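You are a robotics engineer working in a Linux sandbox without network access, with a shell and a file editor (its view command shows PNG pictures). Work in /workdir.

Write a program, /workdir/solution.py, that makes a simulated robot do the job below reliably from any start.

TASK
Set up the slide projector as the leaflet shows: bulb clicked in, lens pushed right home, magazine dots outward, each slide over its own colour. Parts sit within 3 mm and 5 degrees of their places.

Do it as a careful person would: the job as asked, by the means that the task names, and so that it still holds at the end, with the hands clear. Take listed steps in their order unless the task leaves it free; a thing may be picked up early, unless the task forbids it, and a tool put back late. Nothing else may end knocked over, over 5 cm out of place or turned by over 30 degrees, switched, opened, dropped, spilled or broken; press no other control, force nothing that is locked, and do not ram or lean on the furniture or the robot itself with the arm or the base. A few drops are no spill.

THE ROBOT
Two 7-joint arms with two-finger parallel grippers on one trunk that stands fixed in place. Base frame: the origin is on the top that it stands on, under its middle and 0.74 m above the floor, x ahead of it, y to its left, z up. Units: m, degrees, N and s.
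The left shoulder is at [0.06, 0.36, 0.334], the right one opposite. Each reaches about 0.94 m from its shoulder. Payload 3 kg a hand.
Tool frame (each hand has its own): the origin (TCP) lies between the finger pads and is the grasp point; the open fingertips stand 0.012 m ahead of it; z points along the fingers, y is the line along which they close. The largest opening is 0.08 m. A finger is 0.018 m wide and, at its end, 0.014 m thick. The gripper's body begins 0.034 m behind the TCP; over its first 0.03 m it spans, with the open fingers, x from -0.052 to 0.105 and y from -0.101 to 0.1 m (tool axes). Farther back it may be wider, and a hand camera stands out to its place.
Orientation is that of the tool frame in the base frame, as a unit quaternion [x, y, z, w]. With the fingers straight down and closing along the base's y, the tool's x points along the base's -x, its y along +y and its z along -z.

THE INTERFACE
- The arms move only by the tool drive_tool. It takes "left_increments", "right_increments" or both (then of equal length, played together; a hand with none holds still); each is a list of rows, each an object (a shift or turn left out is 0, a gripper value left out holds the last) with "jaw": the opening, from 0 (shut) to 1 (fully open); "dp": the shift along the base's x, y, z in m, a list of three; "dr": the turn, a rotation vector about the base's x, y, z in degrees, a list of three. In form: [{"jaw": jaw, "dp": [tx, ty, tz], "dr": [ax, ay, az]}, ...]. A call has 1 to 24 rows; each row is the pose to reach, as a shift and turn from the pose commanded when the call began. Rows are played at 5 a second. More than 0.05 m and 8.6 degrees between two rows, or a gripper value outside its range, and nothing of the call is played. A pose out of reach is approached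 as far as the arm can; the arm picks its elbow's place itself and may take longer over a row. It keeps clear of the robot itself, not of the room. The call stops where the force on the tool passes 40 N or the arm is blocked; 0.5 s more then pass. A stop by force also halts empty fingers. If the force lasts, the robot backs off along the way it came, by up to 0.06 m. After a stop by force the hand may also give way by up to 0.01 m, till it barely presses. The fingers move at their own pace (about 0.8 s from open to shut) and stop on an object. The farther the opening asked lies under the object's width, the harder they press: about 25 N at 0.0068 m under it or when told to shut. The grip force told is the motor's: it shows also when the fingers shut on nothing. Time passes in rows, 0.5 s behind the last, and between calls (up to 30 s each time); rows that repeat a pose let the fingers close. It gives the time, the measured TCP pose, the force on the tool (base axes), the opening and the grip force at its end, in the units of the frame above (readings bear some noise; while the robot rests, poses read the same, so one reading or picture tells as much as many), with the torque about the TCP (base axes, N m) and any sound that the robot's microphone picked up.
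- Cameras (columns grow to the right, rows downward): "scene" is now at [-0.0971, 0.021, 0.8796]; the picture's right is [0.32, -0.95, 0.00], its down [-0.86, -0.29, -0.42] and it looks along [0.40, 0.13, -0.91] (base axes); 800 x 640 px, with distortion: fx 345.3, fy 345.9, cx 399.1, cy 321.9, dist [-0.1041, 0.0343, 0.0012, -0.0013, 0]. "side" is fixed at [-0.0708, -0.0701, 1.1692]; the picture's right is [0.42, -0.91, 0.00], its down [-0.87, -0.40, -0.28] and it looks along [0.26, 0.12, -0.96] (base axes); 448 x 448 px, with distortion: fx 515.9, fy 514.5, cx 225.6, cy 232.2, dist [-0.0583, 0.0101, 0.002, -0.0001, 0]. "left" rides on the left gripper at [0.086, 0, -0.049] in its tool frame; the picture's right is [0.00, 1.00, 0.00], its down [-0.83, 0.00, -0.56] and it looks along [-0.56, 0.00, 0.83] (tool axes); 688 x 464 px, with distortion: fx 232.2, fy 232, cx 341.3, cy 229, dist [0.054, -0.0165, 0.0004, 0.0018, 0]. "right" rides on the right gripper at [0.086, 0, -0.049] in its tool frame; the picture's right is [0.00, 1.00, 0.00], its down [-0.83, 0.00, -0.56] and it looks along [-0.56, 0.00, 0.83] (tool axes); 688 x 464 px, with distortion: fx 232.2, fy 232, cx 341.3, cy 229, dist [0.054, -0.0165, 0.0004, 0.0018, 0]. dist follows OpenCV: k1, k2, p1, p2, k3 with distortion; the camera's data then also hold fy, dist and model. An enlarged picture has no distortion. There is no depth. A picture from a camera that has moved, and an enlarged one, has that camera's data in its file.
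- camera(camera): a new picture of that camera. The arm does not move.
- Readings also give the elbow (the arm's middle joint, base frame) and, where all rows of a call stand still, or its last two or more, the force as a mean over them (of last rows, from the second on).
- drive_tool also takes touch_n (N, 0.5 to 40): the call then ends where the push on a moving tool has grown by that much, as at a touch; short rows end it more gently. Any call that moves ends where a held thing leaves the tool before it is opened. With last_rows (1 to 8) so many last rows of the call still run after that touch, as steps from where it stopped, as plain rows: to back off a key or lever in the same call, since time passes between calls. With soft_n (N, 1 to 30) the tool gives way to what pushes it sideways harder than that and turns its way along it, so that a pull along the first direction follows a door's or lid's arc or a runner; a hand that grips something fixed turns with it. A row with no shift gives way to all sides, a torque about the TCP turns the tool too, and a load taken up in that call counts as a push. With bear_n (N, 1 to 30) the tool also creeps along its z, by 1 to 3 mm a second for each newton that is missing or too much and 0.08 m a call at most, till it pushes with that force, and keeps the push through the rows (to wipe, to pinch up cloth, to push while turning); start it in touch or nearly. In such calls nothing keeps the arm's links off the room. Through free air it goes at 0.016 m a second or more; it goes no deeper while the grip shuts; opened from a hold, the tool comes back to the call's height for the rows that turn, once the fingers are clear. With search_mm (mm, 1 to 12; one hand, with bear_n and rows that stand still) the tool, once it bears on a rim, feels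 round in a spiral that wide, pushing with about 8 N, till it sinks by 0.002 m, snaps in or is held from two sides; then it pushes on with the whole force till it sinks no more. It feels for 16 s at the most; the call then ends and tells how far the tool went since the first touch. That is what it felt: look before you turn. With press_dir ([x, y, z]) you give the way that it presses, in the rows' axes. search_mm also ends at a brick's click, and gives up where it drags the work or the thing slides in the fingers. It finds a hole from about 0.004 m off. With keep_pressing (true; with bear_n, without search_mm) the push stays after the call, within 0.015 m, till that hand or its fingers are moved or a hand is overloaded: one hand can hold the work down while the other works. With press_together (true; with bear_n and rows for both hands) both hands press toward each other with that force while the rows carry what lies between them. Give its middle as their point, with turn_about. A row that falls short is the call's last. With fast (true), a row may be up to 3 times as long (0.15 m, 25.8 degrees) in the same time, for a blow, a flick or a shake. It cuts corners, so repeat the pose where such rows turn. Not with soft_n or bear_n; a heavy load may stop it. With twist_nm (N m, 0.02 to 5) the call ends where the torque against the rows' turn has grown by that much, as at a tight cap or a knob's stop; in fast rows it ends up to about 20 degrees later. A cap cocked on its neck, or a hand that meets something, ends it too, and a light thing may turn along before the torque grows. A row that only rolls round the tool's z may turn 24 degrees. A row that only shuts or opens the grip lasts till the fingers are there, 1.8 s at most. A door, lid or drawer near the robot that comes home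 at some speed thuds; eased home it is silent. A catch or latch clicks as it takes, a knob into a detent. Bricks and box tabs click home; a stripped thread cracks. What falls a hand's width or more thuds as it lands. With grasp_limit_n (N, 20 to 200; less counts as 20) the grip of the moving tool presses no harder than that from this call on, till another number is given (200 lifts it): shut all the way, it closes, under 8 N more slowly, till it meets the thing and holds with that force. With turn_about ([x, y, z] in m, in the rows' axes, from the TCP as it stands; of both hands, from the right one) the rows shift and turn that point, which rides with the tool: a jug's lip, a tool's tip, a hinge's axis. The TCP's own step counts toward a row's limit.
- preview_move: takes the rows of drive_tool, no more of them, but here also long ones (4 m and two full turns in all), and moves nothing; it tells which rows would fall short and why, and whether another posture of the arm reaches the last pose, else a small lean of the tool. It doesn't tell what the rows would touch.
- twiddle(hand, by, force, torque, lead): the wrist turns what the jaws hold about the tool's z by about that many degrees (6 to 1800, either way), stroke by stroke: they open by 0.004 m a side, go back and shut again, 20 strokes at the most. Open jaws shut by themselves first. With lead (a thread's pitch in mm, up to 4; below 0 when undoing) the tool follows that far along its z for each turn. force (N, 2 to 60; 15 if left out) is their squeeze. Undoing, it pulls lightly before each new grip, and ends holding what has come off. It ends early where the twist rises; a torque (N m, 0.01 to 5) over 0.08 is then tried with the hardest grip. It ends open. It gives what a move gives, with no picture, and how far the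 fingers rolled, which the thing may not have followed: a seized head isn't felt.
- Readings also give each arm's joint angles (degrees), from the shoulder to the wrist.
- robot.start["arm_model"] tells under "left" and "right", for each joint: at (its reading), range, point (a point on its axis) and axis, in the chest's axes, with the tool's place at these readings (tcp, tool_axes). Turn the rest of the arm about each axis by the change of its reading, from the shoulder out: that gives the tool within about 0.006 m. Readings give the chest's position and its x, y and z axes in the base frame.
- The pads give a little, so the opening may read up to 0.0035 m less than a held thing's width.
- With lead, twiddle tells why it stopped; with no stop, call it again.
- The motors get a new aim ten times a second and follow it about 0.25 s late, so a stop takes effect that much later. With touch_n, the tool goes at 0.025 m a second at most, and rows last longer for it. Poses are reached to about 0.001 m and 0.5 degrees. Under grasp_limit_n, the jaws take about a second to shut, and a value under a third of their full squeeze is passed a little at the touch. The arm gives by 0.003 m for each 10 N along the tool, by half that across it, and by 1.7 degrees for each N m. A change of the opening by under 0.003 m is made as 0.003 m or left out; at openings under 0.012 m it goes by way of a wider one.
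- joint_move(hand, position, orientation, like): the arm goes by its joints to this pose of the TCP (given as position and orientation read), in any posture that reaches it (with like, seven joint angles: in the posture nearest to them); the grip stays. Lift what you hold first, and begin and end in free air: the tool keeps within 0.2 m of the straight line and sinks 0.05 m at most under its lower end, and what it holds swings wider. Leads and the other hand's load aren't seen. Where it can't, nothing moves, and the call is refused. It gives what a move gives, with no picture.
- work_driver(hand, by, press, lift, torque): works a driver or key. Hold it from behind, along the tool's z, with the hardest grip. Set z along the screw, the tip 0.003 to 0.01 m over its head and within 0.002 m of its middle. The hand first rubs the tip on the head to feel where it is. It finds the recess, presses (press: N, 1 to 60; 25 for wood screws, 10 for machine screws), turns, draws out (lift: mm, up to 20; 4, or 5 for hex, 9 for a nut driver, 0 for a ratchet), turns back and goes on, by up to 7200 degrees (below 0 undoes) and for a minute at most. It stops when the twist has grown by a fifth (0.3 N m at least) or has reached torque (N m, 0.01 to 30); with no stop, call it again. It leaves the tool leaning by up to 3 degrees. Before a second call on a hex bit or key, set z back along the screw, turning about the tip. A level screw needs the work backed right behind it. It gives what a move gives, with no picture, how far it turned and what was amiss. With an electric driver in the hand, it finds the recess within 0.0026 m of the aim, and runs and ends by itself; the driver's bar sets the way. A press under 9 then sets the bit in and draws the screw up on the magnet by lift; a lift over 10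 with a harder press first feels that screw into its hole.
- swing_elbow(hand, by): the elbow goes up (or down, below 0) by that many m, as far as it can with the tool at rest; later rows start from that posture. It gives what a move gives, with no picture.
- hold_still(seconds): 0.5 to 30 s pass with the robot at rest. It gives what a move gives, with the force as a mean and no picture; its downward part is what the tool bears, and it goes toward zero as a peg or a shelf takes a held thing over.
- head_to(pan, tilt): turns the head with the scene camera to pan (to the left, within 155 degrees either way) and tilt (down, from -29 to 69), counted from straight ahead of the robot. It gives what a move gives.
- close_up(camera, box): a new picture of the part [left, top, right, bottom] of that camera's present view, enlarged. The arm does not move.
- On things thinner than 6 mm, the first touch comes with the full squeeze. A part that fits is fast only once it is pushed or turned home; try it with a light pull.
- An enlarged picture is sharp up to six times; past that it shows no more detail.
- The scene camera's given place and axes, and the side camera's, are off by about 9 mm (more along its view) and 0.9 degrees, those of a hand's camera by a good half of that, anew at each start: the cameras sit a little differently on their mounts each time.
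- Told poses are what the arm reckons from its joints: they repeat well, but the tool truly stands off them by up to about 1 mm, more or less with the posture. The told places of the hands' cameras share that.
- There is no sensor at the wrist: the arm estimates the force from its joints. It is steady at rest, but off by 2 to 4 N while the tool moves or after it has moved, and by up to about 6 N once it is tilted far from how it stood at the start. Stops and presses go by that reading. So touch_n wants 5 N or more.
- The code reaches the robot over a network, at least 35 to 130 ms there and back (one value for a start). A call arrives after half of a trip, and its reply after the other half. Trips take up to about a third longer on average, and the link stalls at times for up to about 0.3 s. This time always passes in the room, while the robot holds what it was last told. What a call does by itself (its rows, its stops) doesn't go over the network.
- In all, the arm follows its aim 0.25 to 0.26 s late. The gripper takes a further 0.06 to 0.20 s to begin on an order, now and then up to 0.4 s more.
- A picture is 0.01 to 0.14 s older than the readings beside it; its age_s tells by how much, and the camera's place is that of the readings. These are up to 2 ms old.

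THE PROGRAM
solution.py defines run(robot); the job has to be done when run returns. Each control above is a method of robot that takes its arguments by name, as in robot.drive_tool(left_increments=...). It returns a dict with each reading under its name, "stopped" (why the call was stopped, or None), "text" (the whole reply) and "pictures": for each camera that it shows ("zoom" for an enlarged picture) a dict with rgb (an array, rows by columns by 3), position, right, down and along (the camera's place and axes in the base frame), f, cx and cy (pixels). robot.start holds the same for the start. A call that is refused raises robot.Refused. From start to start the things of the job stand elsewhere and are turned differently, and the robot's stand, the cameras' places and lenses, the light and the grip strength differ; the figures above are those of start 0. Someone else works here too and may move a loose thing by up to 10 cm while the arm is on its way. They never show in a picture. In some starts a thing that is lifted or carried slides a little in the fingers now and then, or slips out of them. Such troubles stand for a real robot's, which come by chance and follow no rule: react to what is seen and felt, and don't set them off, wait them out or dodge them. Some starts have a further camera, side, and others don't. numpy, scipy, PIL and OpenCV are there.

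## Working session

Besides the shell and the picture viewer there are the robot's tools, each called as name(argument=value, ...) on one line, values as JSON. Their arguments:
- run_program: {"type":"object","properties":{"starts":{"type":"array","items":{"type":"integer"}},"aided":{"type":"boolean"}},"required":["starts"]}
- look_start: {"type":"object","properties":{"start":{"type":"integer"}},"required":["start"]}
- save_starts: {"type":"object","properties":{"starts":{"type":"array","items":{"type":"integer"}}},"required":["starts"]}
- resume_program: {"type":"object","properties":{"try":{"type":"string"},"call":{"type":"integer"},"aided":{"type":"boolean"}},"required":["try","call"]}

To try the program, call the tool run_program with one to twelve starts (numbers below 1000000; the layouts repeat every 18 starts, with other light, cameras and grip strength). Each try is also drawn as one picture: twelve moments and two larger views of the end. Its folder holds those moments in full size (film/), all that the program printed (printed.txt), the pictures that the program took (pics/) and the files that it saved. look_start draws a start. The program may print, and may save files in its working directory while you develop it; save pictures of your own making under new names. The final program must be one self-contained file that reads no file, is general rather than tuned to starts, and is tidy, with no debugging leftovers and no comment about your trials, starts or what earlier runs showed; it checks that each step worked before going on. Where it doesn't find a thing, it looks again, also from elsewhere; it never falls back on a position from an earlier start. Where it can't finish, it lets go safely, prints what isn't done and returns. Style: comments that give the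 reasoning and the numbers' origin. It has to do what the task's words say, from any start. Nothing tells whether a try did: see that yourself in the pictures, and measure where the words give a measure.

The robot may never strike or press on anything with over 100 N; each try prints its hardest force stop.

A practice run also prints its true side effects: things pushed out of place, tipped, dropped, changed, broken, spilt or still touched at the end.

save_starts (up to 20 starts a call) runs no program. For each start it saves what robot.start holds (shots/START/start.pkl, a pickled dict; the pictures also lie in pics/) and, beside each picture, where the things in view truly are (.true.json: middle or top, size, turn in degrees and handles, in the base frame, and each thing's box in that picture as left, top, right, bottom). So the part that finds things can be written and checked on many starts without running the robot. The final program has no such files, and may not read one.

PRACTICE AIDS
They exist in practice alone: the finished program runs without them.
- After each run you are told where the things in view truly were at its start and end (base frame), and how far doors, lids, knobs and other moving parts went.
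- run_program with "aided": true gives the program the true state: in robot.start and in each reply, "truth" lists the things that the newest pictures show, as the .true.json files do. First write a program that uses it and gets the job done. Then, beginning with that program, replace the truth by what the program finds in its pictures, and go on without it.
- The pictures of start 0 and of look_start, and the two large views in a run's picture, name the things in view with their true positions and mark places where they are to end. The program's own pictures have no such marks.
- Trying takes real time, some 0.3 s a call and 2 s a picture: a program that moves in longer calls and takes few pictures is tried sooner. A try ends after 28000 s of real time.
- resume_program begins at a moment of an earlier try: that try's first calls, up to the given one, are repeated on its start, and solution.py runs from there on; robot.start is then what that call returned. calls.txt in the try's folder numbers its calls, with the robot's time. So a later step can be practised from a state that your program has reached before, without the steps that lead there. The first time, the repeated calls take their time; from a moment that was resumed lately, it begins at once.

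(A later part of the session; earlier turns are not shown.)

run_program(starts=[45,46,47,48,49,50,51,52,53], aided=true)

```text
start 45: the program ran to its end; ended at 32 s after 36 calls; force stops 0; side effects: none; picture: runs/019_start45/film.png
truly, at the start (base frame, m): slide projector middle [0.354, 0.034, 0.059], turned -167.0 degrees; condenser lens middle [0.222, 0.239, 0.03], turned -92.0 degrees; heat filter middle [0.221, 0.195, 0.03], turned -92.0 degrees; lamp house cover middle [0.38, 0.278, 0.048], turned 59.0 degrees; projection lens middle [0.447, -0.154, 0.03], turned -93.0 degrees; slide magazine middle [0.476, -0.282, 0.014], turned 84.0 degrees; red slide middle [0.218, -0.3, 0.029], turned -54.0 degrees; white slide middle [0.154, -0.213, 0.029], turned -54.0 degrees; blue slide middle [0.24, -0.329, 0.029], turned -54.0 degrees; yellow slide middle [0.176, -0.242, 0.029], turned -54.0 degrees; green slide middle [0.197, -0.271, 0.029], turned -54.0 degrees; projector bulb middle [0.139, 0.213, 0.014], turned -74.0 degrees; leaflet middle [0.632, 0.007, 0.133], turned -91.0 degrees; lens cradle middle [0.446, -0.158, 0.008], turned -93.0 degrees; slide rack middle [0.197, -0.271, 0.009], turned -54.0 degrees
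truly, at the end (base frame, m): slide projector middle [0.354, 0.034, 0.059], turned -167.0 degrees; condenser lens middle [0.222, 0.239, 0.03], turned -92.0 degrees; heat filter middle [0.221, 0.195, 0.03], turned -92.0 degrees; lamp house cover middle [0.38, 0.278, 0.048], turned 59.0 degrees; projection lens middle [0.447, -0.154, 0.03], turned -93.0 degrees; slide magazine middle [0.476, -0.282, 0.014], turned 84.0 degrees; red slide middle [0.218, -0.3, 0.029], turned -54.0 degrees; white slide middle [0.154, -0.213, 0.029], turned -54.0 degrees; blue slide middle [0.24, -0.329, 0.029], turned -54.0 degrees; yellow slide middle [0.176, -0.242, 0.029], turned -54.0 degrees; green slide middle [0.197, -0.271, 0.029], turned -54.0 degrees; projector bulb middle [0.139, 0.213, 0.014], turned -74.0 degrees; lens cradle middle [0.446, -0.158, 0.008], turned -93.0 degrees; leaflet middle [0.632, 0.007, 0.133], turned -91.0 degrees; glass rack middle [0.221, 0.217, 0.01], turned -92.0 degrees; slide rack middle [0.197, -0.271, 0.009], turned -54.0 degrees

start 46: the program ran to its end; ended at 28 s after 35 calls; force stops 0; side effects: none; picture: runs/019_start46/film.png
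truly, at the start (base frame, m): slide projector middle [0.293, 0.167, 0.059], turned -100.0 degrees; condenser lens middle [0.197, 0.397, 0.03], turned -98.0 degrees; heat filter middle [0.191, 0.353, 0.03], turned -98.0 degrees; lamp house cover middle [0.388, 0.451, 0.048], turned -168.0 degrees; projection lens middle [0.472, 0.02, 0.023], turned -10.0 degrees; slide magazine middle [0.546, -0.215, 0.014], turned 114.0 degrees; red slide middle [0.28, -0.171, 0.029], turned -104.0 degrees; white slide middle [0.307, -0.066, 0.029], turned -104.0 degrees; blue slide middle [0.272, -0.206, 0.029], turned -104.0 degrees; yellow slide middle [0.298, -0.101, 0.029], turned -104.0 degrees; green slide middle [0.289, -0.136, 0.029], turned -104.0 degrees; projector bulb middle [0.325, 0.581, 0.014], turned -95.0 degrees; leaflet middle [0.628, 0.206, 0.133], turned -90.0 degrees; lamp block middle [0.26, 0.495, 0.01], turned -90.0 degrees; glass rack middle [0.194, 0.375, 0.01], turned -98.0 degrees
truly, at the end (base frame, m): slide projector middle [0.293, 0.167, 0.059], turned -100.0 degrees; condenser lens middle [0.197, 0.397, 0.03], turned -98.0 degrees; heat filter middle [0.191, 0.353, 0.03], turned -98.0 degrees; lamp house cover middle [0.388, 0.451, 0.048], turned -168.0 degrees; projection lens middle [0.472, 0.02, 0.023], turned -10.0 degrees; slide magazine middle [0.546, -0.215, 0.014], turned 114.0 degrees; red slide middle [0.28, -0.171, 0.029], turned -104.0 degrees; white slide middle [0.307, -0.066, 0.029], turned -104.0 degrees; blue slide middle [0.272, -0.206, 0.029], turned -104.0 degrees; yellow slide middle [0.298, -0.101, 0.029], turned -104.0 degrees; green slide middle [0.289, -0.136, 0.029], turned -104.0 degrees; projector bulb middle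 [0.325, 0.581, 0.014], turned -95.0 degrees; slide rack middle [0.289, -0.136, 0.009], turned -104.0 degrees; lens cradle middle [0.425, -0.075, 0.008], turned -90.0 degrees; leaflet middle [0.628, 0.206, 0.133], turned -90.0 degrees
calibration failed right

start 47: the program ran to its end; ended at 30 s after 36 calls; force stops 0; side effects: none; picture: runs/019_start47/film.png
truly, at the start (base frame, m): slide projector middle [0.317, 0.22, 0.059], turned -101.0 degrees; condenser lens middle [0.226, 0.459, 0.03], turned -74.0 degrees; heat filter middle [0.238, 0.416, 0.03], turned -74.0 degrees; lamp house cover middle [0.395, 0.544, 0.048], turned 174.0 degrees; projection lens middle [0.426, 0.017, 0.03], turned -84.0 degrees; slide magazine middle [0.585, -0.105, 0.014], turned 45.0 degrees; red slide middle [0.309, -0.129, 0.029], turned -78.0 degrees; white slide middle [0.287, -0.024, 0.029], turned -78.0 degrees; blue slide middle [0.317, -0.165, 0.029], turned -78.0 degrees; yellow slide middle [0.295, -0.059, 0.029], turned -78.0 degrees; green slide middle [0.302, -0.094, 0.029], turned -78.0 degrees; leaflet middle [0.576, 0.247, 0.133], turned -89.0 degrees; lens cradle middle [0.426, 0.013, 0.008], turned -84.0 degrees; glass rack middle [0.232, 0.438, 0.01], turned -74.0 degrees; lamp block middle [0.209, 0.559, 0.01], turned -104.0 degrees
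truly, at the end (base frame, m): slide projector middle [0.317, 0.22, 0.059], turned -101.0 degrees; condenser lens middle [0.226, 0.459, 0.03], turned -74.0 degrees; heat filter middle [0.238, 0.416, 0.03], turned -74.0 degrees; lamp house cover middle [0.395, 0.544, 0.048], turned 174.0 degrees; projection lens middle [0.426, 0.017, 0.03], turned -84.0 degrees; slide magazine middle [0.585, -0.105, 0.014], turned 45.0 degrees; red slide middle [0.309, -0.129, 0.029], turned -78.0 degrees; white slide middle [0.287, -0.024, 0.029], turned -78.0 degrees; blue slide middle [0.317, -0.165, 0.029], turned -78.0 degrees; yellow slide middle [0.295, -0.059, 0.029], turned -78.0 degrees; green slide middle [0.302, -0.094, 0.029], turned -78.0 degrees; slide rack middle [0.302, -0.094, 0.009], turned -78.0 degrees; lens cradle middle [0.426, 0.013, 0.008], turned -84.0 degrees; leaflet middle [0.576, 0.247, 0.133], turned -89.0 degrees

start 48: the program ran to its end; ended at 29 s after 36 calls; force stops 0; side effects: none; picture: runs/019_start48/film.png
truly, at the start (base frame, m): slide projector middle [0.265, 0.019, 0.059], turned -179.0 degrees; condenser lens middle [0.275, 0.215, 0.03], turned -92.0 degrees; heat filter middle [0.273, 0.171, 0.03], turned -92.0 degrees; lamp house cover middle [0.372, 0.291, 0.048], turned 87.0 degrees; projection lens middle [0.439, -0.03, 0.023], turned 105.0 degrees; slide magazine middle [0.49, -0.379, 0.014], turned 20.0 degrees; red slide middle [0.226, -0.292, 0.029], turned -108.0 degrees; white slide middle [0.259, -0.189, 0.029], turned -108.0 degrees; blue slide middle [0.215, -0.327, 0.029], turned -108.0 degrees; yellow slide middle [0.248, -0.224, 0.029], turned -108.0 degrees; green slide middle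 [0.237, -0.258, 0.029], turned -108.0 degrees; projector bulb middle [0.168, 0.221, 0.014], turned 112.0 degrees; leaflet middle [0.645, -0.029, 0.133], turned -93.0 degrees; lens cradle middle [0.425, -0.225, 0.008], turned -90.0 degrees; slide rack middle [0.237, -0.258, 0.009], turned -108.0 degrees
truly, at the end (base frame, m): slide projector middle [0.265, 0.019, 0.059], turned -179.0 degrees; condenser lens middle [0.275, 0.215, 0.03], turned -92.0 degrees; heat filter middle [0.273, 0.171, 0.03], turned -92.0 degrees; lamp house cover middle [0.372, 0.291, 0.048], turned 87.0 degrees; projection lens middle [0.439, -0.03, 0.023], turned 105.0 degrees; slide magazine middle [0.49, -0.379, 0.014], turned 20.0 degrees; red slide middle [0.226, -0.292, 0.029], turned -108.0 degrees; white slide middle [0.259, -0.189, 0.029], turned -108.0 degrees; blue slide middle [0.215, -0.327, 0.029], turned -108.0 degrees; yellow slide middle [0.248, -0.224, 0.029], turned -108.0 degrees; green slide middle [0.237, -0.258, 0.029], turned -108.0 degrees; projector bulb middle [0.168, 0.221, 0.014], turned 112.0 degrees; glass rack middle [0.274, 0.193, 0.01], turned -92.0 degrees; lens cradle middle [0.425, -0.225, 0.008], turned -90.0 degrees; leaflet middle [0.645, -0.029, 0.133], turned -93.0 degrees; slide rack middle [0.237, -0.258, 0.009], turned -108.0 degrees

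start 49: the program ran to its end; ended at 31 s after 35 calls; force stops 0; side effects: none; picture: runs/019_start49/film.png
truly, at the start (base frame, m): slide projector middle [0.258, -0.123, 0.059], turned 89.0 degrees; condenser lens middle [0.246, 0.115, 0.03], turned -109.0 degrees; heat filter middle [0.232, 0.074, 0.03], turned -109.0 degrees; lamp house cover middle [0.4, 0.178, 0.048], turned -105.0 degrees; projection lens middle [0.424, -0.145, 0.023], turned -112.0 degrees; slide magazine middle [0.487, -0.519, 0.014], turned -129.0 degrees; red slide middle [0.338, -0.412, 0.029], turned -67.0 degrees; white slide middle [0.296, -0.312, 0.029], turned -67.0 degrees; blue slide middle [0.352, -0.445, 0.029], turned -67.0 degrees; yellow slide middle [0.31, -0.346, 0.029], turned -67.0 degrees; green slide middle [0.324, -0.379, 0.029], turned -67.0 degrees; projector bulb middle [0.062, 0.238, 0.014], turned 115.0 degrees; leaflet middle [0.638, -0.074, 0.133], turned -85.0 degrees; slide rack middle [0.324, -0.379, 0.009], turned -67.0 degrees; lens cradle middle [0.425, -0.325, 0.008], turned -90.0 degrees
truly, at the end (base frame, m): slide projector middle [0.258, -0.123, 0.059], turned 89.0 degrees; condenser lens middle [0.246, 0.115, 0.03], turned -109.0 degrees; heat filter middle [0.232, 0.074, 0.03], turned -109.0 degrees; lamp house cover middle [0.4, 0.178, 0.048], turned -105.0 degrees; projection lens middle [0.424, -0.145, 0.023], turned -112.0 degrees; slide magazine middle [0.487, -0.519, 0.014], turned -129.0 degrees; red slide middle [0.338, -0.412, 0.029], turned -67.0 degrees; white slide middle [0.296, -0.312, 0.029], turned -67.0 degrees; blue slide middle [0.352, -0.445, 0.029], turned -67.0 degrees; yellow slide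 middle [0.31, -0.346, 0.029], turned -67.0 degrees; green slide middle [0.324, -0.379, 0.029], turned -67.0 degrees; projector bulb middle [0.062, 0.238, 0.014], turned 115.0 degrees; glass rack middle [0.239, 0.095, 0.01], turned -109.0 degrees; leaflet middle [0.638, -0.074, 0.133], turned -85.0 degrees; lamp block middle [0.26, 0.245, 0.01], turned -90.0 degrees; slide rack middle [0.324, -0.379, 0.009], turned -67.0 degrees

start 50: the program ran to its end; ended at 32 s after 36 calls; force stops 0; side effects: none; picture: runs/019_start50/film.png
truly, at the start (base frame, m): slide projector middle [0.287, 0.065, 0.059], turned 178.0 degrees; condenser lens middle [0.228, 0.265, 0.03], turned -81.0 degrees; heat filter middle [0.235, 0.221, 0.03], turned -81.0 degrees; lamp house cover middle [0.401, 0.257, 0.048], turned 100.0 degrees; projection lens middle [0.415, -0.106, 0.023], turned 92.0 degrees; slide magazine middle [0.448, -0.285, 0.014], turned 93.0 degrees; red slide middle [0.168, -0.253, 0.029], turned -112.0 degrees; white slide middle [0.208, -0.152, 0.029], turned -112.0 degrees; blue slide middle [0.154, -0.286, 0.029], turned -112.0 degrees; yellow slide middle [0.194, -0.186, 0.029], turned -112.0 degrees; green slide middle [0.181, -0.219, 0.029], turned -112.0 degrees; projector bulb middle [0.079, 0.241, 0.014], turned 179.0 degrees; leaflet middle [0.582, 0.014, 0.133], turned -93.0 degrees
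truly, at the end (base frame, m): slide projector middle [0.287, 0.065, 0.059], turned 178.0 degrees; condenser lens middle [0.228, 0.265, 0.03], turned -81.0 degrees; heat filter middle [0.235, 0.221, 0.03], turned -81.0 degrees; lamp house cover middle [0.401, 0.257, 0.048], turned 100.0 degrees; projection lens middle [0.415, -0.106, 0.023], turned 92.0 degrees; slide magazine middle [0.448, -0.285, 0.014], turned 93.0 degrees; red slide middle [0.168, -0.253, 0.029], turned -112.0 degrees; white slide middle [0.208, -0.152, 0.029], turned -112.0 degrees; blue slide middle [0.154, -0.286, 0.029], turned -112.0 degrees; yellow slide middle [0.194, -0.186, 0.029], turned -112.0 degrees; green slide middle [0.181, -0.219, 0.029], turned -112.0 degrees; projector bulb middle [0.079, 0.241, 0.014], turned 179.0 degrees; leaflet middle [0.582, 0.014, 0.133], turned -93.0 degrees; lens cradle middle [0.375, -0.175, 0.008], turned -90.0 degrees; slide rack middle [0.181, -0.219, 0.009], turned -112.0 degrees; glass rack middle [0.231, 0.243, 0.01], turned -81.0 degrees

start 51: the program ran to its end; ended at 28 s after 35 calls; force stops 0; side effects: none; picture: runs/019_start51/film.png
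truly, at the start (base frame, m): slide projector middle [0.304, 0.12, 0.059], turned 100.0 degrees; condenser lens middle [0.333, 0.358, 0.03], turned -101.0 degrees; heat filter middle [0.325, 0.315, 0.03], turned -101.0 degrees; lamp house cover middle [0.425, 0.495, 0.048], turned -123.0 degrees; projection lens middle [0.392, -0.072, 0.023], turned 179.0 degrees; slide magazine middle [0.536, -0.259, 0.014], turned 98.0 degrees; red slide middle [0.236, -0.162, 0.029], turned -125.0 degrees; white slide middle [0.298, -0.074, 0.029], turned -125.0 degrees; blue slide middle [0.215, -0.192, 0.029], turned -125.0 degrees; yellow slide middle [0.277, -0.103, 0.029], turned -125.0 degrees; green slide middle [0.256, -0.133, 0.029], turned -125.0 degrees; leaflet middle [0.615, 0.089, 0.133], turned -96.0 degrees; glass rack middle [0.329, 0.337, 0.01], turned -101.0 degrees; lens cradle middle [0.425, -0.125, 0.008], turned -90.0 degrees; lamp block middle [0.26, 0.445, 0.01], turned -90.0 degrees
truly, at the end (base frame, m): slide projector middle [0.304, 0.12, 0.059], turned 100.0 degrees; condenser lens middle [0.333, 0.358, 0.03], turned -101.0 degrees; heat filter middle [0.325, 0.315, 0.03], turned -101.0 degrees; lamp house cover middle [0.425, 0.495, 0.048], turned -123.0 degrees; projection lens middle [0.392, -0.072, 0.023], turned 179.0 degrees; slide magazine middle [0.536, -0.259, 0.014], turned 98.0 degrees; red slide middle [0.236, -0.162, 0.029], turned -125.0 degrees; white slide middle [0.298, -0.074, 0.029], turned -125.0 degrees; blue slide middle [0.215, -0.192, 0.029], turned -125.0 degrees; yellow slide middle [0.277, -0.103, 0.029], turned -125.0 degrees; green slide middle [0.256, -0.133, 0.029], turned -125.0 degrees; slide rack middle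 [0.256, -0.133, 0.009], turned -125.0 degrees; lens cradle middle [0.425, -0.125, 0.008], turned -90.0 degrees; leaflet middle [0.615, 0.089, 0.133], turned -96.0 degrees

start 52: the program ran to its end; ended at 29 s after 36 calls; force stops 0; side effects: none; picture: runs/019_start52/film.png
truly, at the start (base frame, m): slide projector middle [0.301, 0.177, 0.059], turned -88.0 degrees; condenser lens middle [0.232, 0.393, 0.03], turned -106.0 degrees; heat filter middle [0.22, 0.351, 0.03], turned -106.0 degrees; lamp house cover middle [0.36, 0.434, 0.048], turned 100.0 degrees; projection lens middle [0.403, -0.007, 0.022], turned 100.0 degrees; slide magazine middle [0.302, -0.242, 0.014], turned 69.0 degrees; red slide middle [0.255, -0.097, 0.029], turned -114.0 degrees; white slide middle [0.3, 0.001, 0.029], turned -114.0 degrees; blue slide middle [0.241, -0.13, 0.029], turned -114.0 degrees; yellow slide middle [0.285, -0.032, 0.029], turned -114.0 degrees; green slide middle [0.27, -0.064, 0.029], turned -114.0 degrees; projector bulb middle [0.059, 0.484, 0.014], turned 71.0 degrees; leaflet middle [0.565, 0.153, 0.133], turned -87.0 degrees; lens cradle middle [0.374, -0.077, 0.008], turned -90.0 degrees; glass rack middle [0.226, 0.372, 0.01], turned -106.0 degrees; slide rack middle [0.27, -0.064, 0.009], turned -114.0 degrees
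truly, at the end (base frame, m): slide projector middle [0.301, 0.177, 0.059], turned -88.0 degrees; condenser lens middle [0.232, 0.393, 0.03], turned -106.0 degrees; heat filter middle [0.22, 0.351, 0.03], turned -106.0 degrees; lamp house cover middle [0.36, 0.434, 0.048], turned 100.0 degrees; projection lens middle [0.403, -0.007, 0.022], turned 100.0 degrees; slide magazine middle [0.302, -0.242, 0.014], turned 69.0 degrees; red slide middle [0.255, -0.097, 0.029], turned -114.0 degrees; white slide middle [0.3, 0.001, 0.029], turned -114.0 degrees; blue slide middle [0.241, -0.13, 0.029], turned -114.0 degrees; yellow slide middle [0.285, -0.032, 0.029], turned -114.0 degrees; green slide middle [0.27, -0.064, 0.029], turned -114.0 degrees; slide rack middle [0.27, -0.064, 0.009], turned -114.0 degrees; lens cradle middle [0.374, -0.077, 0.008], turned -90.0 degrees; leaflet middle [0.565, 0.153, 0.133], turned -87.0 degrees

start 53: the program ran to its end; ended at 30 s after 36 calls; force stops 0; side effects: none; picture: runs/019_start53/film.png
truly, at the start (base frame, m): slide projector middle [0.3, 0.009, 0.059], turned 175.0 degrees; condenser lens middle [0.322, 0.255, 0.03], turned -107.0 degrees; heat filter middle [0.309, 0.213, 0.03], turned -107.0 degrees; lamp house cover middle [0.502, 0.288, 0.048], turned -150.0 degrees; projection lens middle [0.369, -0.178, 0.023], turned -94.0 degrees; slide magazine middle [0.462, -0.397, 0.014], turned 171.0 degrees; red slide middle [0.224, -0.318, 0.029], turned -124.0 degrees; white slide middle [0.285, -0.229, 0.029], turned -124.0 degrees; blue slide middle [0.204, -0.348, 0.029], turned -124.0 degrees; yellow slide middle [0.264, -0.259, 0.029], turned -124.0 degrees; green slide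 middle [0.244, -0.289, 0.029], turned -124.0 degrees; projector bulb middle [0.079, 0.202, 0.014], turned 110.0 degrees; leaflet middle [0.598, -0.052, 0.133], turned -83.0 degrees; lens cradle middle [0.425, -0.225, 0.008], turned -90.0 degrees; glass rack middle [0.316, 0.234, 0.01], turned -107.0 degrees
truly, at the end (base frame, m): slide projector middle [0.3, 0.009, 0.059], turned 175.0 degrees; condenser lens middle [0.322, 0.255, 0.03], turned -107.0 degrees; heat filter middle [0.309, 0.213, 0.03], turned -107.0 degrees; lamp house cover middle [0.502, 0.288, 0.048], turned -150.0 degrees; projection lens middle [0.369, -0.178, 0.023], turned -94.0 degrees; slide magazine middle [0.462, -0.397, 0.014], turned 171.0 degrees; red slide middle [0.224, -0.318, 0.029], turned -124.0 degrees; white slide middle [0.285, -0.229, 0.029], turned -124.0 degrees; blue slide middle [0.204, -0.348, 0.029], turned -124.0 degrees; yellow slide middle [0.264, -0.259, 0.029], turned -124.0 degrees; green slide middle [0.244, -0.289, 0.029], turned -124.0 degrees; projector bulb middle [0.079, 0.202, 0.014], turned 110.0 degrees; leaflet middle [0.598, -0.052, 0.133], turned -83.0 degrees; lens cradle middle [0.425, -0.225, 0.008], turned -90.0 degrees; glass rack middle [0.316, 0.234, 0.01], turned -107.0 degrees; slide rack middle [0.244, -0.289, 0.009], turned -124.0 degrees
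```

```bash
cd /workdir && cat src/edges.py src/parts.py
```

```text
# ---------------------------------------------------------------- fitting a part's edges to pictures
class Shape:
    """A part as the camera sees it: points on its edges, and convex solids that hide what lies behind.

    Each point has the edge's direction, the normals of the two faces that meet there, a radius if the edge
    is rounded, and a tone. A rounded edge, and a cylinder's flank, show only as an outline. The tone says
    how the part differs from whatever lies beyond its outline (see Shot.channels); 0 stands for unknown.
    All sizes are given in mm.
    """

    def __init__(self, spacing=2.0):
        self.spacing, self.rows, self.solids = spacing, [], []

    def edge(self, points, along, normal1, normal2, radius=0.0, tone=(0, 0, 0), outline=False):
        points = np.atleast_2d(points) / 1000
        for side in (1, -1) if radius else (0,):
            columns = [along, normal1, normal2, tone, [radius / 1000, side, outline]]
            self.rows.append(np.hstack([points] + [np.broadcast_to(c, points.shape) for c in columns]))

    def line(self, a, b, *args, **kwargs):
        a, b = np.array(a, float), np.array(b, float)
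        n = max(1, int(round(np.linalg.norm(b - a) / self.spacing)))
        self.edge(a + (np.arange(n)[:, None] + 0.5) / n * (b - a), unit(b - a), *args, **kwargs)

    def solid(self, corners):
        planes = ConvexHull(np.array(corners, float) / 1000).equations
        self.solids.append(np.unique(planes.round(7), axis=0))

    def block(self, x0, x1, y0, y1, z0, z1, radius=0.0, edges=True, **kwargs):
        low, high = np.minimum([x0, y0, z0], [x1, y1, z1]), np.maximum([x0, y0, z0], [x1, y1, z1])
        middle, half = (low + high) / 2, (high - low) / 2 - radius
        self.solid([middle + s * (half + radius * axis) for s in SIGNS for axis in np.eye(3)])
        for i, j, k in ((0, 1, 2), (1, 2, 0), (2, 0, 1)) if edges else ():
            for s in SIGNS[SIGNS[:, i] < 0]:
                n1, n2 = np.eye(3)[j] * s[j], np.eye(3)[k] * s[k]
                a = middle + s * half
                self.line(a, a + 2 * half * np.eye(3)[i], n1, n2, radius, **kwargs)

    def bar(self, section, start, end, axes, ends=True, **kwargs):
        """A convex section (a, b) drawn out from start to end; axes names the axes of a, b and the length."""
        A = np.eye(3)[["xyz".index(c) for c in axes]]
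        section = np.array(section, float)
        self.solid([np.append(p, c) @ A for p in section for c in (start, end)])
        sides = np.roll(section, -1, 0) - section
        normals = unit(sides[:, ::-1] * [1, -1])
        normals *= np.sign((normals * (section - section.mean(0))).sum(1))[:, None]
        normals = np.column_stack([normals, np.zeros(len(section))]) @ A
        for i, p in enumerate(section):
            self.line(np.append(p, start) @ A, np.append(p, end) @ A, normals[i - 1], normals[i], **kwargs)
            for c, way in ((start, np.sign(start - end)), (end, np.sign(end - start))) if ends else ():
                self.line(np.append(p, c) @ A, np.append(p + sides[i], c) @ A, normals[i], way * A[2], **kwargs)

    def ring(self, centre, axis, r, at, normal1, normal2, radius=0.0, **kwargs):
        """A circular edge about an axis; the normals are (outward, along the axis)."""
        u, v, w = np.roll(np.eye(3), -"xyz".index(axis) - 1, 0)
        angle = np.linspace(0, 2 * np.pi, max(8, int(2 * np.pi * r / self.spacing)), endpoint=False)[:, None]
        out = np.cos(angle) * u + np.sin(angle) * v
        n1, n2 = (unit(n[0] * out + n[1] * w) for n in (normal1, normal2))
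        self.edge(centre + at * w + r * out, np.cross(w, out), n1, n2, radius, **kwargs)
        return centre + at * w + r * out

    def drum(self, centre, axis, r, start, end, rims=(True, True), flanks=True, hides=True, **kwargs):
        u, v, w = np.roll(np.eye(3), -"xyz".index(axis) - 1, 0)
        centre = np.array(centre, float)
        if hides:
            self.solid([centre + c * w + r * (np.cos(a) * u + np.sin(a) * v)
                        for a in np.arange(16) * np.pi / 8 for c in (start, end)])
        if flanks:
            self.line(centre + start * w, centre + end * w, [0, 0, 0], [0, 0, 0], r, **kwargs)
        for shown, at, way in zip(rims, (start, end), (-1, 1)):
            if shown:
                self.ring(centre, axis, r, at, (1, 0), (0, way), **kwargs)

    def seen_from(self, eye):
        """Edge points as seen from eye, their directions, outward normals and tones, and which of them show."""
        rows = np.vstack(self.rows)
        points, along, n1, n2, tone = (rows[:, i:i + 3] for i in range(0, 15, 3))
        radius, side, outline = rows[:, 15:].T
        view = eye - points
        across = view - (view * along).sum(1)[:, None] * along
        distance = np.maximum(np.linalg.norm(across, axis=1), 1e-6)
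        across /= distance[:, None]
        lean = np.minimum(radius / distance, 1)[:, None]
        out = lean * across + np.sqrt(1 - lean ** 2) * side[:, None] * np.cross(along, across)
        front1, front2 = (n1 * view).sum(1) > 0, (n2 * view).sum(1) > 0
        rounded = radius > 0
        shows = np.where(rounded, ((out * n1).sum(1) >= 0) & ((out * n2).sum(1) >= 0),
                         np.where(outline > 0, front1 != front2, front1 | front2))
        shows &= distance > 0.25 * np.linalg.norm(view, axis=1)  # an edge seen end-on tells nothing
        points = points + radius[:, None] * out
        shows[shows] = ~hidden(points[shows], eye, self.solids)
        tone = tone * (rounded | (front1 != front2))[:, None]
        return points, along, np.where(rounded[:, None], out, n1 + n2), tone, shows


def hidden(points, eye, solids, skin=0.0003):
    """Which points have a convex solid between them and the eye; a solid's skin doesn't hide."""
    out = np.zeros(len(points), bool)
    for planes in solids:
        here = points @ planes[:, :3].T + planes[:, 3] + skin
        there = planes[:, :3] @ eye + planes[:, 3] + skin
        with np.errstate(divide="ignore", invalid="ignore"):
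            cross = here / (here - there)
        enter = np.where(here > 0, np.where(there > 0, 2, cross), 0).max(1)
        leave = np.where((there > 0) & (here <= 0), cross, 1).min(1)
        out |= enter < leave
    return out


def box_solids(boxes):
    """Boxes as convex solids."""
    return [np.column_stack([n, -n @ T[:3, 3] - np.tile(half, 2)])
            for T, half in boxes for n in [np.vstack([T[:3, :3].T, -T[:3, :3].T])]]


def told_pose(picture):
    return squared(pose(picture["position"], np.array([picture["right"], picture["down"], picture["along"]]).T))


class Shot:
    """An enlarged picture (these have no distortion) and where it was taken from."""

    def __init__(self, picture, T):
        self.pose = T
        self.rgb = np.asarray(picture["rgb"])
        self.f, self.centre = picture["f"], np.array([picture["cx"], picture["cy"]])
        self.size = np.array(self.rgb.shape[1::-1])
        self.screens, self.balls = [], np.zeros((0, 4))  # the robot's own parts, which may be in the way
        r, g, b = np.moveaxis(np.log(cv2.GaussianBlur(self.rgb.astype(np.float32), (0, 0), 0.8) + 30), -1, 0)
        # Brightness, warmth and greenness. Shade changes only the first, so the two others weigh more.
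        self.channels = np.dstack([(r + g + b) / 3, (r - b) * 1.2, (g - (r + b) / 2) * 1.5])

    @property
    def eye(self):
        return self.pose[:3, 3]

    def project(self, points):
        local = apply(inv(self.pose), points)
        return local[..., :2] / np.maximum(local[..., 2:], 1e-4) * self.f + self.centre

    def rays(self, pixels):
        xy = (np.asarray(pixels, float) - self.centre) / self.f
        return np.concatenate([xy, np.ones_like(xy[..., :1])], -1) @ self.pose[:3, :3].T

    def on_level(self, pixels, z):
        """Where the pixels' rays meet the level z."""
        rays = self.rays(pixels)
        return self.eye + rays * ((z - self.eye[2]) / np.minimum(rays[..., 2], -1e-3))[..., None]

    def sees(self, points, screens=(), border=4):
        pixels = self.project(points)
        ok = ((pixels > border) & (pixels < self.size - 1 - border)).all(1)
        ok[ok] = ~hidden(points[ok], self.eye, self.screens + list(screens))
        if len(self.balls):
            way = points - self.eye
            to_ball = self.balls[:, :3] - self.eye
            s = np.clip(way @ to_ball.T / (way ** 2).sum(1)[:, None], 0, 1)
            miss = np.linalg.norm(s[..., None] * way[:, None] - to_ball, axis=-1)
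            ok &= (miss > self.balls[:, 3]).all(1)
        return ok

    def sample(self, image, pixels):
        flat = pixels.reshape(-1, pixels.shape[-2], 2).astype(np.float32)
        values = cv2.remap(image, flat[..., 0], flat[..., 1], cv2.INTER_LINEAR, borderMode=cv2.BORDER_REPLICATE)
        return values.reshape(pixels.shape[:-1] + image.shape[2:])


class Marks:
    """For each visible edge point of a posed shape: the picture's best edges across it, within `reach` (m)."""

    def __init__(self, shape, T, shot, reach, screens=(), most=900):
        points, along, outward, tone, shows = shape.seen_from(apply(inv(T), shot.eye))
        self.expected = shows.sum()
        shows[shows] = shot.sees(apply(T, points[shows]), screens)
        self.index = np.nonzero(shows)[0]
        if len(self.index) > most:
            self.index = self.index[np.linspace(0, len(self.index) - 1, most).astype(int)]
        self.shot, self.points, self.share = shot, points[self.index], shows.sum() / max(self.expected, 1)
        along, outward, tone = along[self.index], outward[self.index], tone[self.index]
        self.pixels = shot.project(apply(T, self.points))
        if not len(self.index):
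            return
        tangent = unit(shot.project(apply(T, self.points + 1e-4 * along)) - self.pixels + 1e-12)
        self.normal = tangent[:, ::-1] * [1, -1]
        beyond = shot.project(apply(T, self.points + 1e-4 * outward)) - self.pixels
        self.normal *= np.where((beyond * self.normal).sum(1) < 0, -1, 1)[:, None]
        self.scale = shot.f / np.median(apply(inv(shot.pose) @ T, self.points)[:, 2])  # pixels for a metre
        n = int(np.ceil(max(reach * self.scale, 3))) + 2
        across = self.pixels[:, None] + np.arange(-n, n + 1)[:, None] * self.normal[:, None]
        profile = np.mean([shot.sample(shot.channels, across + s * tangent[:, None]) for s in range(-4, 5, 2)], 0)
        step = profile[:, :-2] - profile[:, 2:]
        slope = np.linalg.norm(step, axis=-1)
        left, middle, right = slope[:, :-2], slope[:, 1:-1], slope[:, 2:]
        # Any clear edge counts about the same; a step of 0.06 (a few grey levels) counts half.
        strength = np.where((middle > left) & (middle >= right), middle ** 2 / (middle ** 2 + 0.06 ** 2), 0)
        strength *= np.where((step[:, 1:-1] * tone[:, None]).sum(-1) < 0, 0.1, 1)
        offset = np.arange(-n + 2, n - 1) + 0.5 * (left - right) / np.minimum(left - 2 * middle + right, -1e-9)
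        best = np.argsort(-strength, 1)[:, :6]
        self.strength = np.take_along_axis(strength, best, 1)
        self.offset = np.where(self.strength > 0, np.take_along_axis(offset, best, 1), 1e3)

    def shifts(self, T):
        """How far each point moves across its edge, in pixels, if the part stands at T."""
        return ((self.shot.project(apply(T, self.points)) - self.pixels) * self.normal).sum(1)

    def slopes(self, T, axes):
        """The points' shifts for each metre along, and radian about, these axes (a pose in the shape's frame)."""
        return np.stack([self.shifts(T @ axes @ twist(d * 1e-6) @ inv(axes)) * 1e6 for d in np.eye(6)], 1)

    def width(self, blur):
        return max(blur * self.scale, 0.8)

    def agreement(self, shifts, blur):
        """For each point, 0 to 1: how well an edge of the picture lies within about `blur` (m) of it."""
        return self.strength / (1 + ((self.offset - shifts[..., None]) / self.width(blur)) ** 2) ** 2


def fit(shape, T, shots, spread, reach, screens=(), axes=None, blur=0.00025):
    """Move a shape until its edges lie on the pictures' edges.

    spread is how far the true pose may be from T, in m and degrees, along and about the given axes (a pose;
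    the base's axes through the shape's origin if left out); reach is how far the edges are sought. Gives the
    pose, the share of the visible edge points that found an edge there, and the share that was in view.
    """
    spread = np.append(spread[:3], np.radians(spread[3:])) + 1e-7
    prior = pose(T[:3, 3]) if axes is None else axes
    axes = inv(T) @ prior
    rng = np.random.default_rng(0)

    def departure(T):
        D = inv(prior) @ T @ axes
        return np.append(D[:3, 3], Rotation.from_matrix(D[:3, :3]).as_rotvec())

    for stage in range(4):
        marks = [m for m in (Marks(shape, T, s, reach, screens) for s in shots) if len(m.index) >= 8]
        if not marks:
            return T, 0.0, 0.0
        slopes = [m.slopes(T, axes) for m in marks]
        count = sum(len(m.index) for m in marks)
        move, start = np.zeros(6), departure(T)
        if stage == 0 and reach > 0.001:
            # Parallel edges make false fits, so try many poses at once and close in on the best few.
            leverage = np.sqrt(np.mean(np.vstack([(J / m.scale) ** 2 for J, m in zip(slopes, marks)]), 0))
            step, kept = np.minimum(spread, 0.4 * reach / (leverage + 1e-9)), np.zeros((1, 6))
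            for narrow in (1, 0.45, 0.2, 0.1):
                tries = np.vstack([kept, kept[rng.integers(len(kept), size=500)] + rng.normal(size=(500, 6)) * step * narrow])
                score = sum(m.agreement((tries @ J.T).astype(np.float32), max(reach * narrow * 0.25, blur)).max(-1).sum(-1)
                            for J, m in zip(slopes, marks)) / count
                kept = tries[np.argsort(0.002 * (((tries + start) / spread) ** 2).sum(1) - score)[:12]]
            move = kept[0]
        for width in (2.5, 2, 1.5, 1, 1, 1) if stage < 2 else (1, 1, 1):
            H, g = np.diag(spread ** -2.0), -(move + start) / spread ** 2
            for J, m in zip(slopes, marks):
                shifts = J @ move
                w = m.agreement(shifts, blur * width)
                pull = (w * (m.offset - shifts[:, None])).sum(1) / (w.sum(1) + 1e-9)
                # Neighbouring points err alike, so ten of them count as one measurement.
                w = w.max(1) / m.width(blur) ** 2 * 0.1
                H += (J.T * w) @ J
                g += J.T @ (w * pull)
            move = move + np.linalg.solve(H, g)
        T = squared(T @ axes @ twist(move) @ inv(axes))
        reach = max(reach / 3, 4 * blur)
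    found = sum(m.agreement(J @ move, 2 * blur).max(1).sum() for J, m in zip(slopes, marks)) / count
    return T, found, max(m.share for m in marks)


# ---------------------------------------------------------------- the parts
# All sizes are in mm. They were measured by fitting these edge models to enlarged pictures.
X, Y, Z = np.eye(3)
O = np.zeros(3)
DARK, WARM, COOL = (-1, 0, 0), (0, 1, 0), (0, -1, 0)  # tones, against the wood


def fingers_shape(width):
    """The fingers' clearest lines as the hand's own camera sees them, in the tool frame."""
    s = Shape(0.7)
    for side in (1, -1):
        for a, b in (((9, 9.3, -5), (9, 9.3, 7)), ((9, 14.26, -5), (9, 14.15, 7)), ((9, 1.5, 9.5), (9, 12.5, 9.5)),
                     ((-9, 1.5, -5.4), (-9, 6.5, -5.4)), ((8, 7.96, -6), (-8, 7.96, -6)),
                     ((9.2, 16.08, -7), (9.2, 24.5, -20)), ((9.2, 8.58, -7), (9.2, 15.4, -18)),
                     ((-9.2, 8.6, -7), (-9.2, 14.5, -18))):
            s.line(*((np.array([a, b]) + Y * width * 500) * [1, side, 1]), X, X)
    return s


AXIS_Y, AXIS_Z = 42, 84  # the projector's optical axis, in its frame: x toward the lens, z up from the table
SOCKET_X, CONDENSER_X, FILTER_X, TRAY_Y = -93, -54, -18, -54
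PITCH = 22  # of the magazine's slots and dots


def projector_shape():
    s = Shape()
    s.block(-125, 125, -95, 95, -10, 50, 6)
    s.block(-113, 3, AXIS_Y - 36, AXIS_Y + 36, 47, 58.2, 2.5)
    s.block(-113, 3, AXIS_Y - 36, AXIS_Y + 36, 50, 51, outline=True)
    socket = np.array([SOCKET_X, AXIS_Y, 0])
    s.drum(socket, "z", 13, 58, 70, hides=False)
    s.drum(socket, "z", 13, 58, 66.5, rims=(False, False), flanks=False)
    s.ring(socket, "z", 8.2, 70, (0, 1), (-1, 1))
    for side in (1, -1):
        for x, half in ((CONDENSER_X, 8.4), (FILTER_X, 5.9)):
            back = [(30.5, 58), (30.5, 83.8), (28.6, 83.8), (26.4, 80.4), (26.4, 58)]
            s.bar([(AXIS_Y + side * y, z) for y, z in back], x - half, x + half, "yzx")
            for way in (1, -1):
                cheek = [(0, 58), (0, 83.8), (0.8, 83.8), (3, 80.4), (3, 58)]
                s.bar([(x + way * (half - d), z) for d, z in cheek], AXIS_Y + side * 20.2, AXIS_Y + side * 26.4, "xzy")
        wall = [(0, 50), (0, 59), (2.2, 59), (4.1, 56.6), (4.1, 50)]
        s.bar([(side * (64 - d), z) for d, z in wall], TRAY_Y - 34.2, TRAY_Y + 34.2, "xzy")
        s.bar([(TRAY_Y + side * (34.2 - d), z) for d, z in wall], -60, 60, "yzx", ends=False)
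    s.block(14, 36, AXIS_Y - 34, AXIS_Y + 34, 45, 118, 3)
    s.block(13.7, 15, AXIS_Y - 17, AXIS_Y + 17, 72, 96)
    barrel = np.array([0, AXIS_Y, AXIS_Z])
    s.drum(barrel, "x", 24.5, 36, 78, rims=(False, True), hides=False)
    s.drum(barrel, "x", 24.5, 36, 73.5, rims=(False, False), flanks=False)
    s.ring(barrel, "x", 20.5, 78, (0, 1), (-1, 1))
    s.ring(barrel, "x", 18.5, 76, (-1, 1), (-1, 0))
    return s


PROJECTOR_BOXES = ([box(-125, 125, -95, 95, 0, 50), box(-113, 3, 6, 78, 50, 58), box(-106, -80, 29, 55, 58, 70),
                    box(14, 36, 8, 76, 50, 118), box(36, 78, 17.5, 66.5, 50, 100), box(36, 78, 26, 58, 100, 108.5),
                    box(-64, 64, -88.2, -84, 50, 59), box(-64, 64, -24, -19.8, 50, 59),
                    box(-64, -60, -84, -24, 50, 59), box(60, 64, -84, -24, 50, 59)]
                   + [box(x - half, x + half, AXIS_Y + side * 20, AXIS_Y + side * 30.5, 58, 84)
                      for x, half in ((CONDENSER_X, 8.4), (FILTER_X, 5.9)) for side in (1, -1)])


def bulb_shape():
    """Along z: base, flange, glass, cap."""
    s = Shape(1.0)
    s.drum(O, "z", 7.8, -27.6, -17.6, rims=(True, False))
    s.ring(O, "z", 6.9, -28.5, (0, -1), (1, -1))
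    s.drum(O, "z", 12.2, -17.6, -12.6)
    s.drum(O, "z", 13.9, -8, 20, rims=(False, False), tone=COOL)
    s.ring(O, "z", 13.9, 18.2, (1, 0), (1, 0))
    s.ring(O, "z", 7, 20, (1, 0), (0, 1), 6.8, tone=COOL)
    return s


def lens_shape():
    """Along z: the tube, then the ribbed ring with the glass in its end."""
    s = Shape(1.5)
    s.drum(O, "z", 18, -34.5, 4)
    s.ring(O, "z", 16.5, -36, (0, -1), (1, -1))
    s.drum(O, "z", 22.8, 4, 34.8)
    s.ring(O, "z", 17.8, 35.8, (0, 1), (0, 1))
    return s


def plate_shape(thickness, side, rounding, glass=0.0):
    """A square plate, x across it."""
    s = Shape(1.0)
    s.block(-thickness / 2, thickness / 2, -side / 2, side / 2, -side / 2, side / 2, rounding)
    for way in (1, -1) if glass else ():
        s.ring(O, "x", glass, way * thickness / 2, (0, way), (0, way))
    return s


def cover_shape():
    s = Shape()
    s.block(-62, 62, -40, 40, 0, 78)
    s.block(-25, 25, -7, 7, 73, 96, 2.5)
    return s


def magazine_shape():
    """The dots are on its -y side."""
    s = Shape()
    for k in range(-2, 4):
        back, front = max((k - 1) * PITCH + 2, -59), min(k * PITCH - 2, 59)
        top = ([(back, 26), (back + 2, 28)] if k > -2 else [(back, 28)]) + (
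            [(front - 2, 28), (front, 26)] if k < 3 else [(front, 28)])
        s.bar([(back, 0)] + top + [(front, 0)], -26.2, 26.2, "xzy", ends=False)
    for side in (1, -1):
        s.bar([(side * y, z) for y, z in ((29, 0), (29, 28), (27.6, 28), (26.2, 26.2), (26.2, 0))], -59, 59, "yzx")
    return s


def block_shape(*blocks):
    s = Shape(3.0)
    for limits in blocks:
        s.block(*limits)
    return s


def leaflet_shape():
    """A card folded to a roof, the printed side toward -y."""
    s = Shape(6.0)
    s.bar([(-96.5, 0), (52, 265), (96.5, 0)], -210, 210, "yzx")
    return s
```

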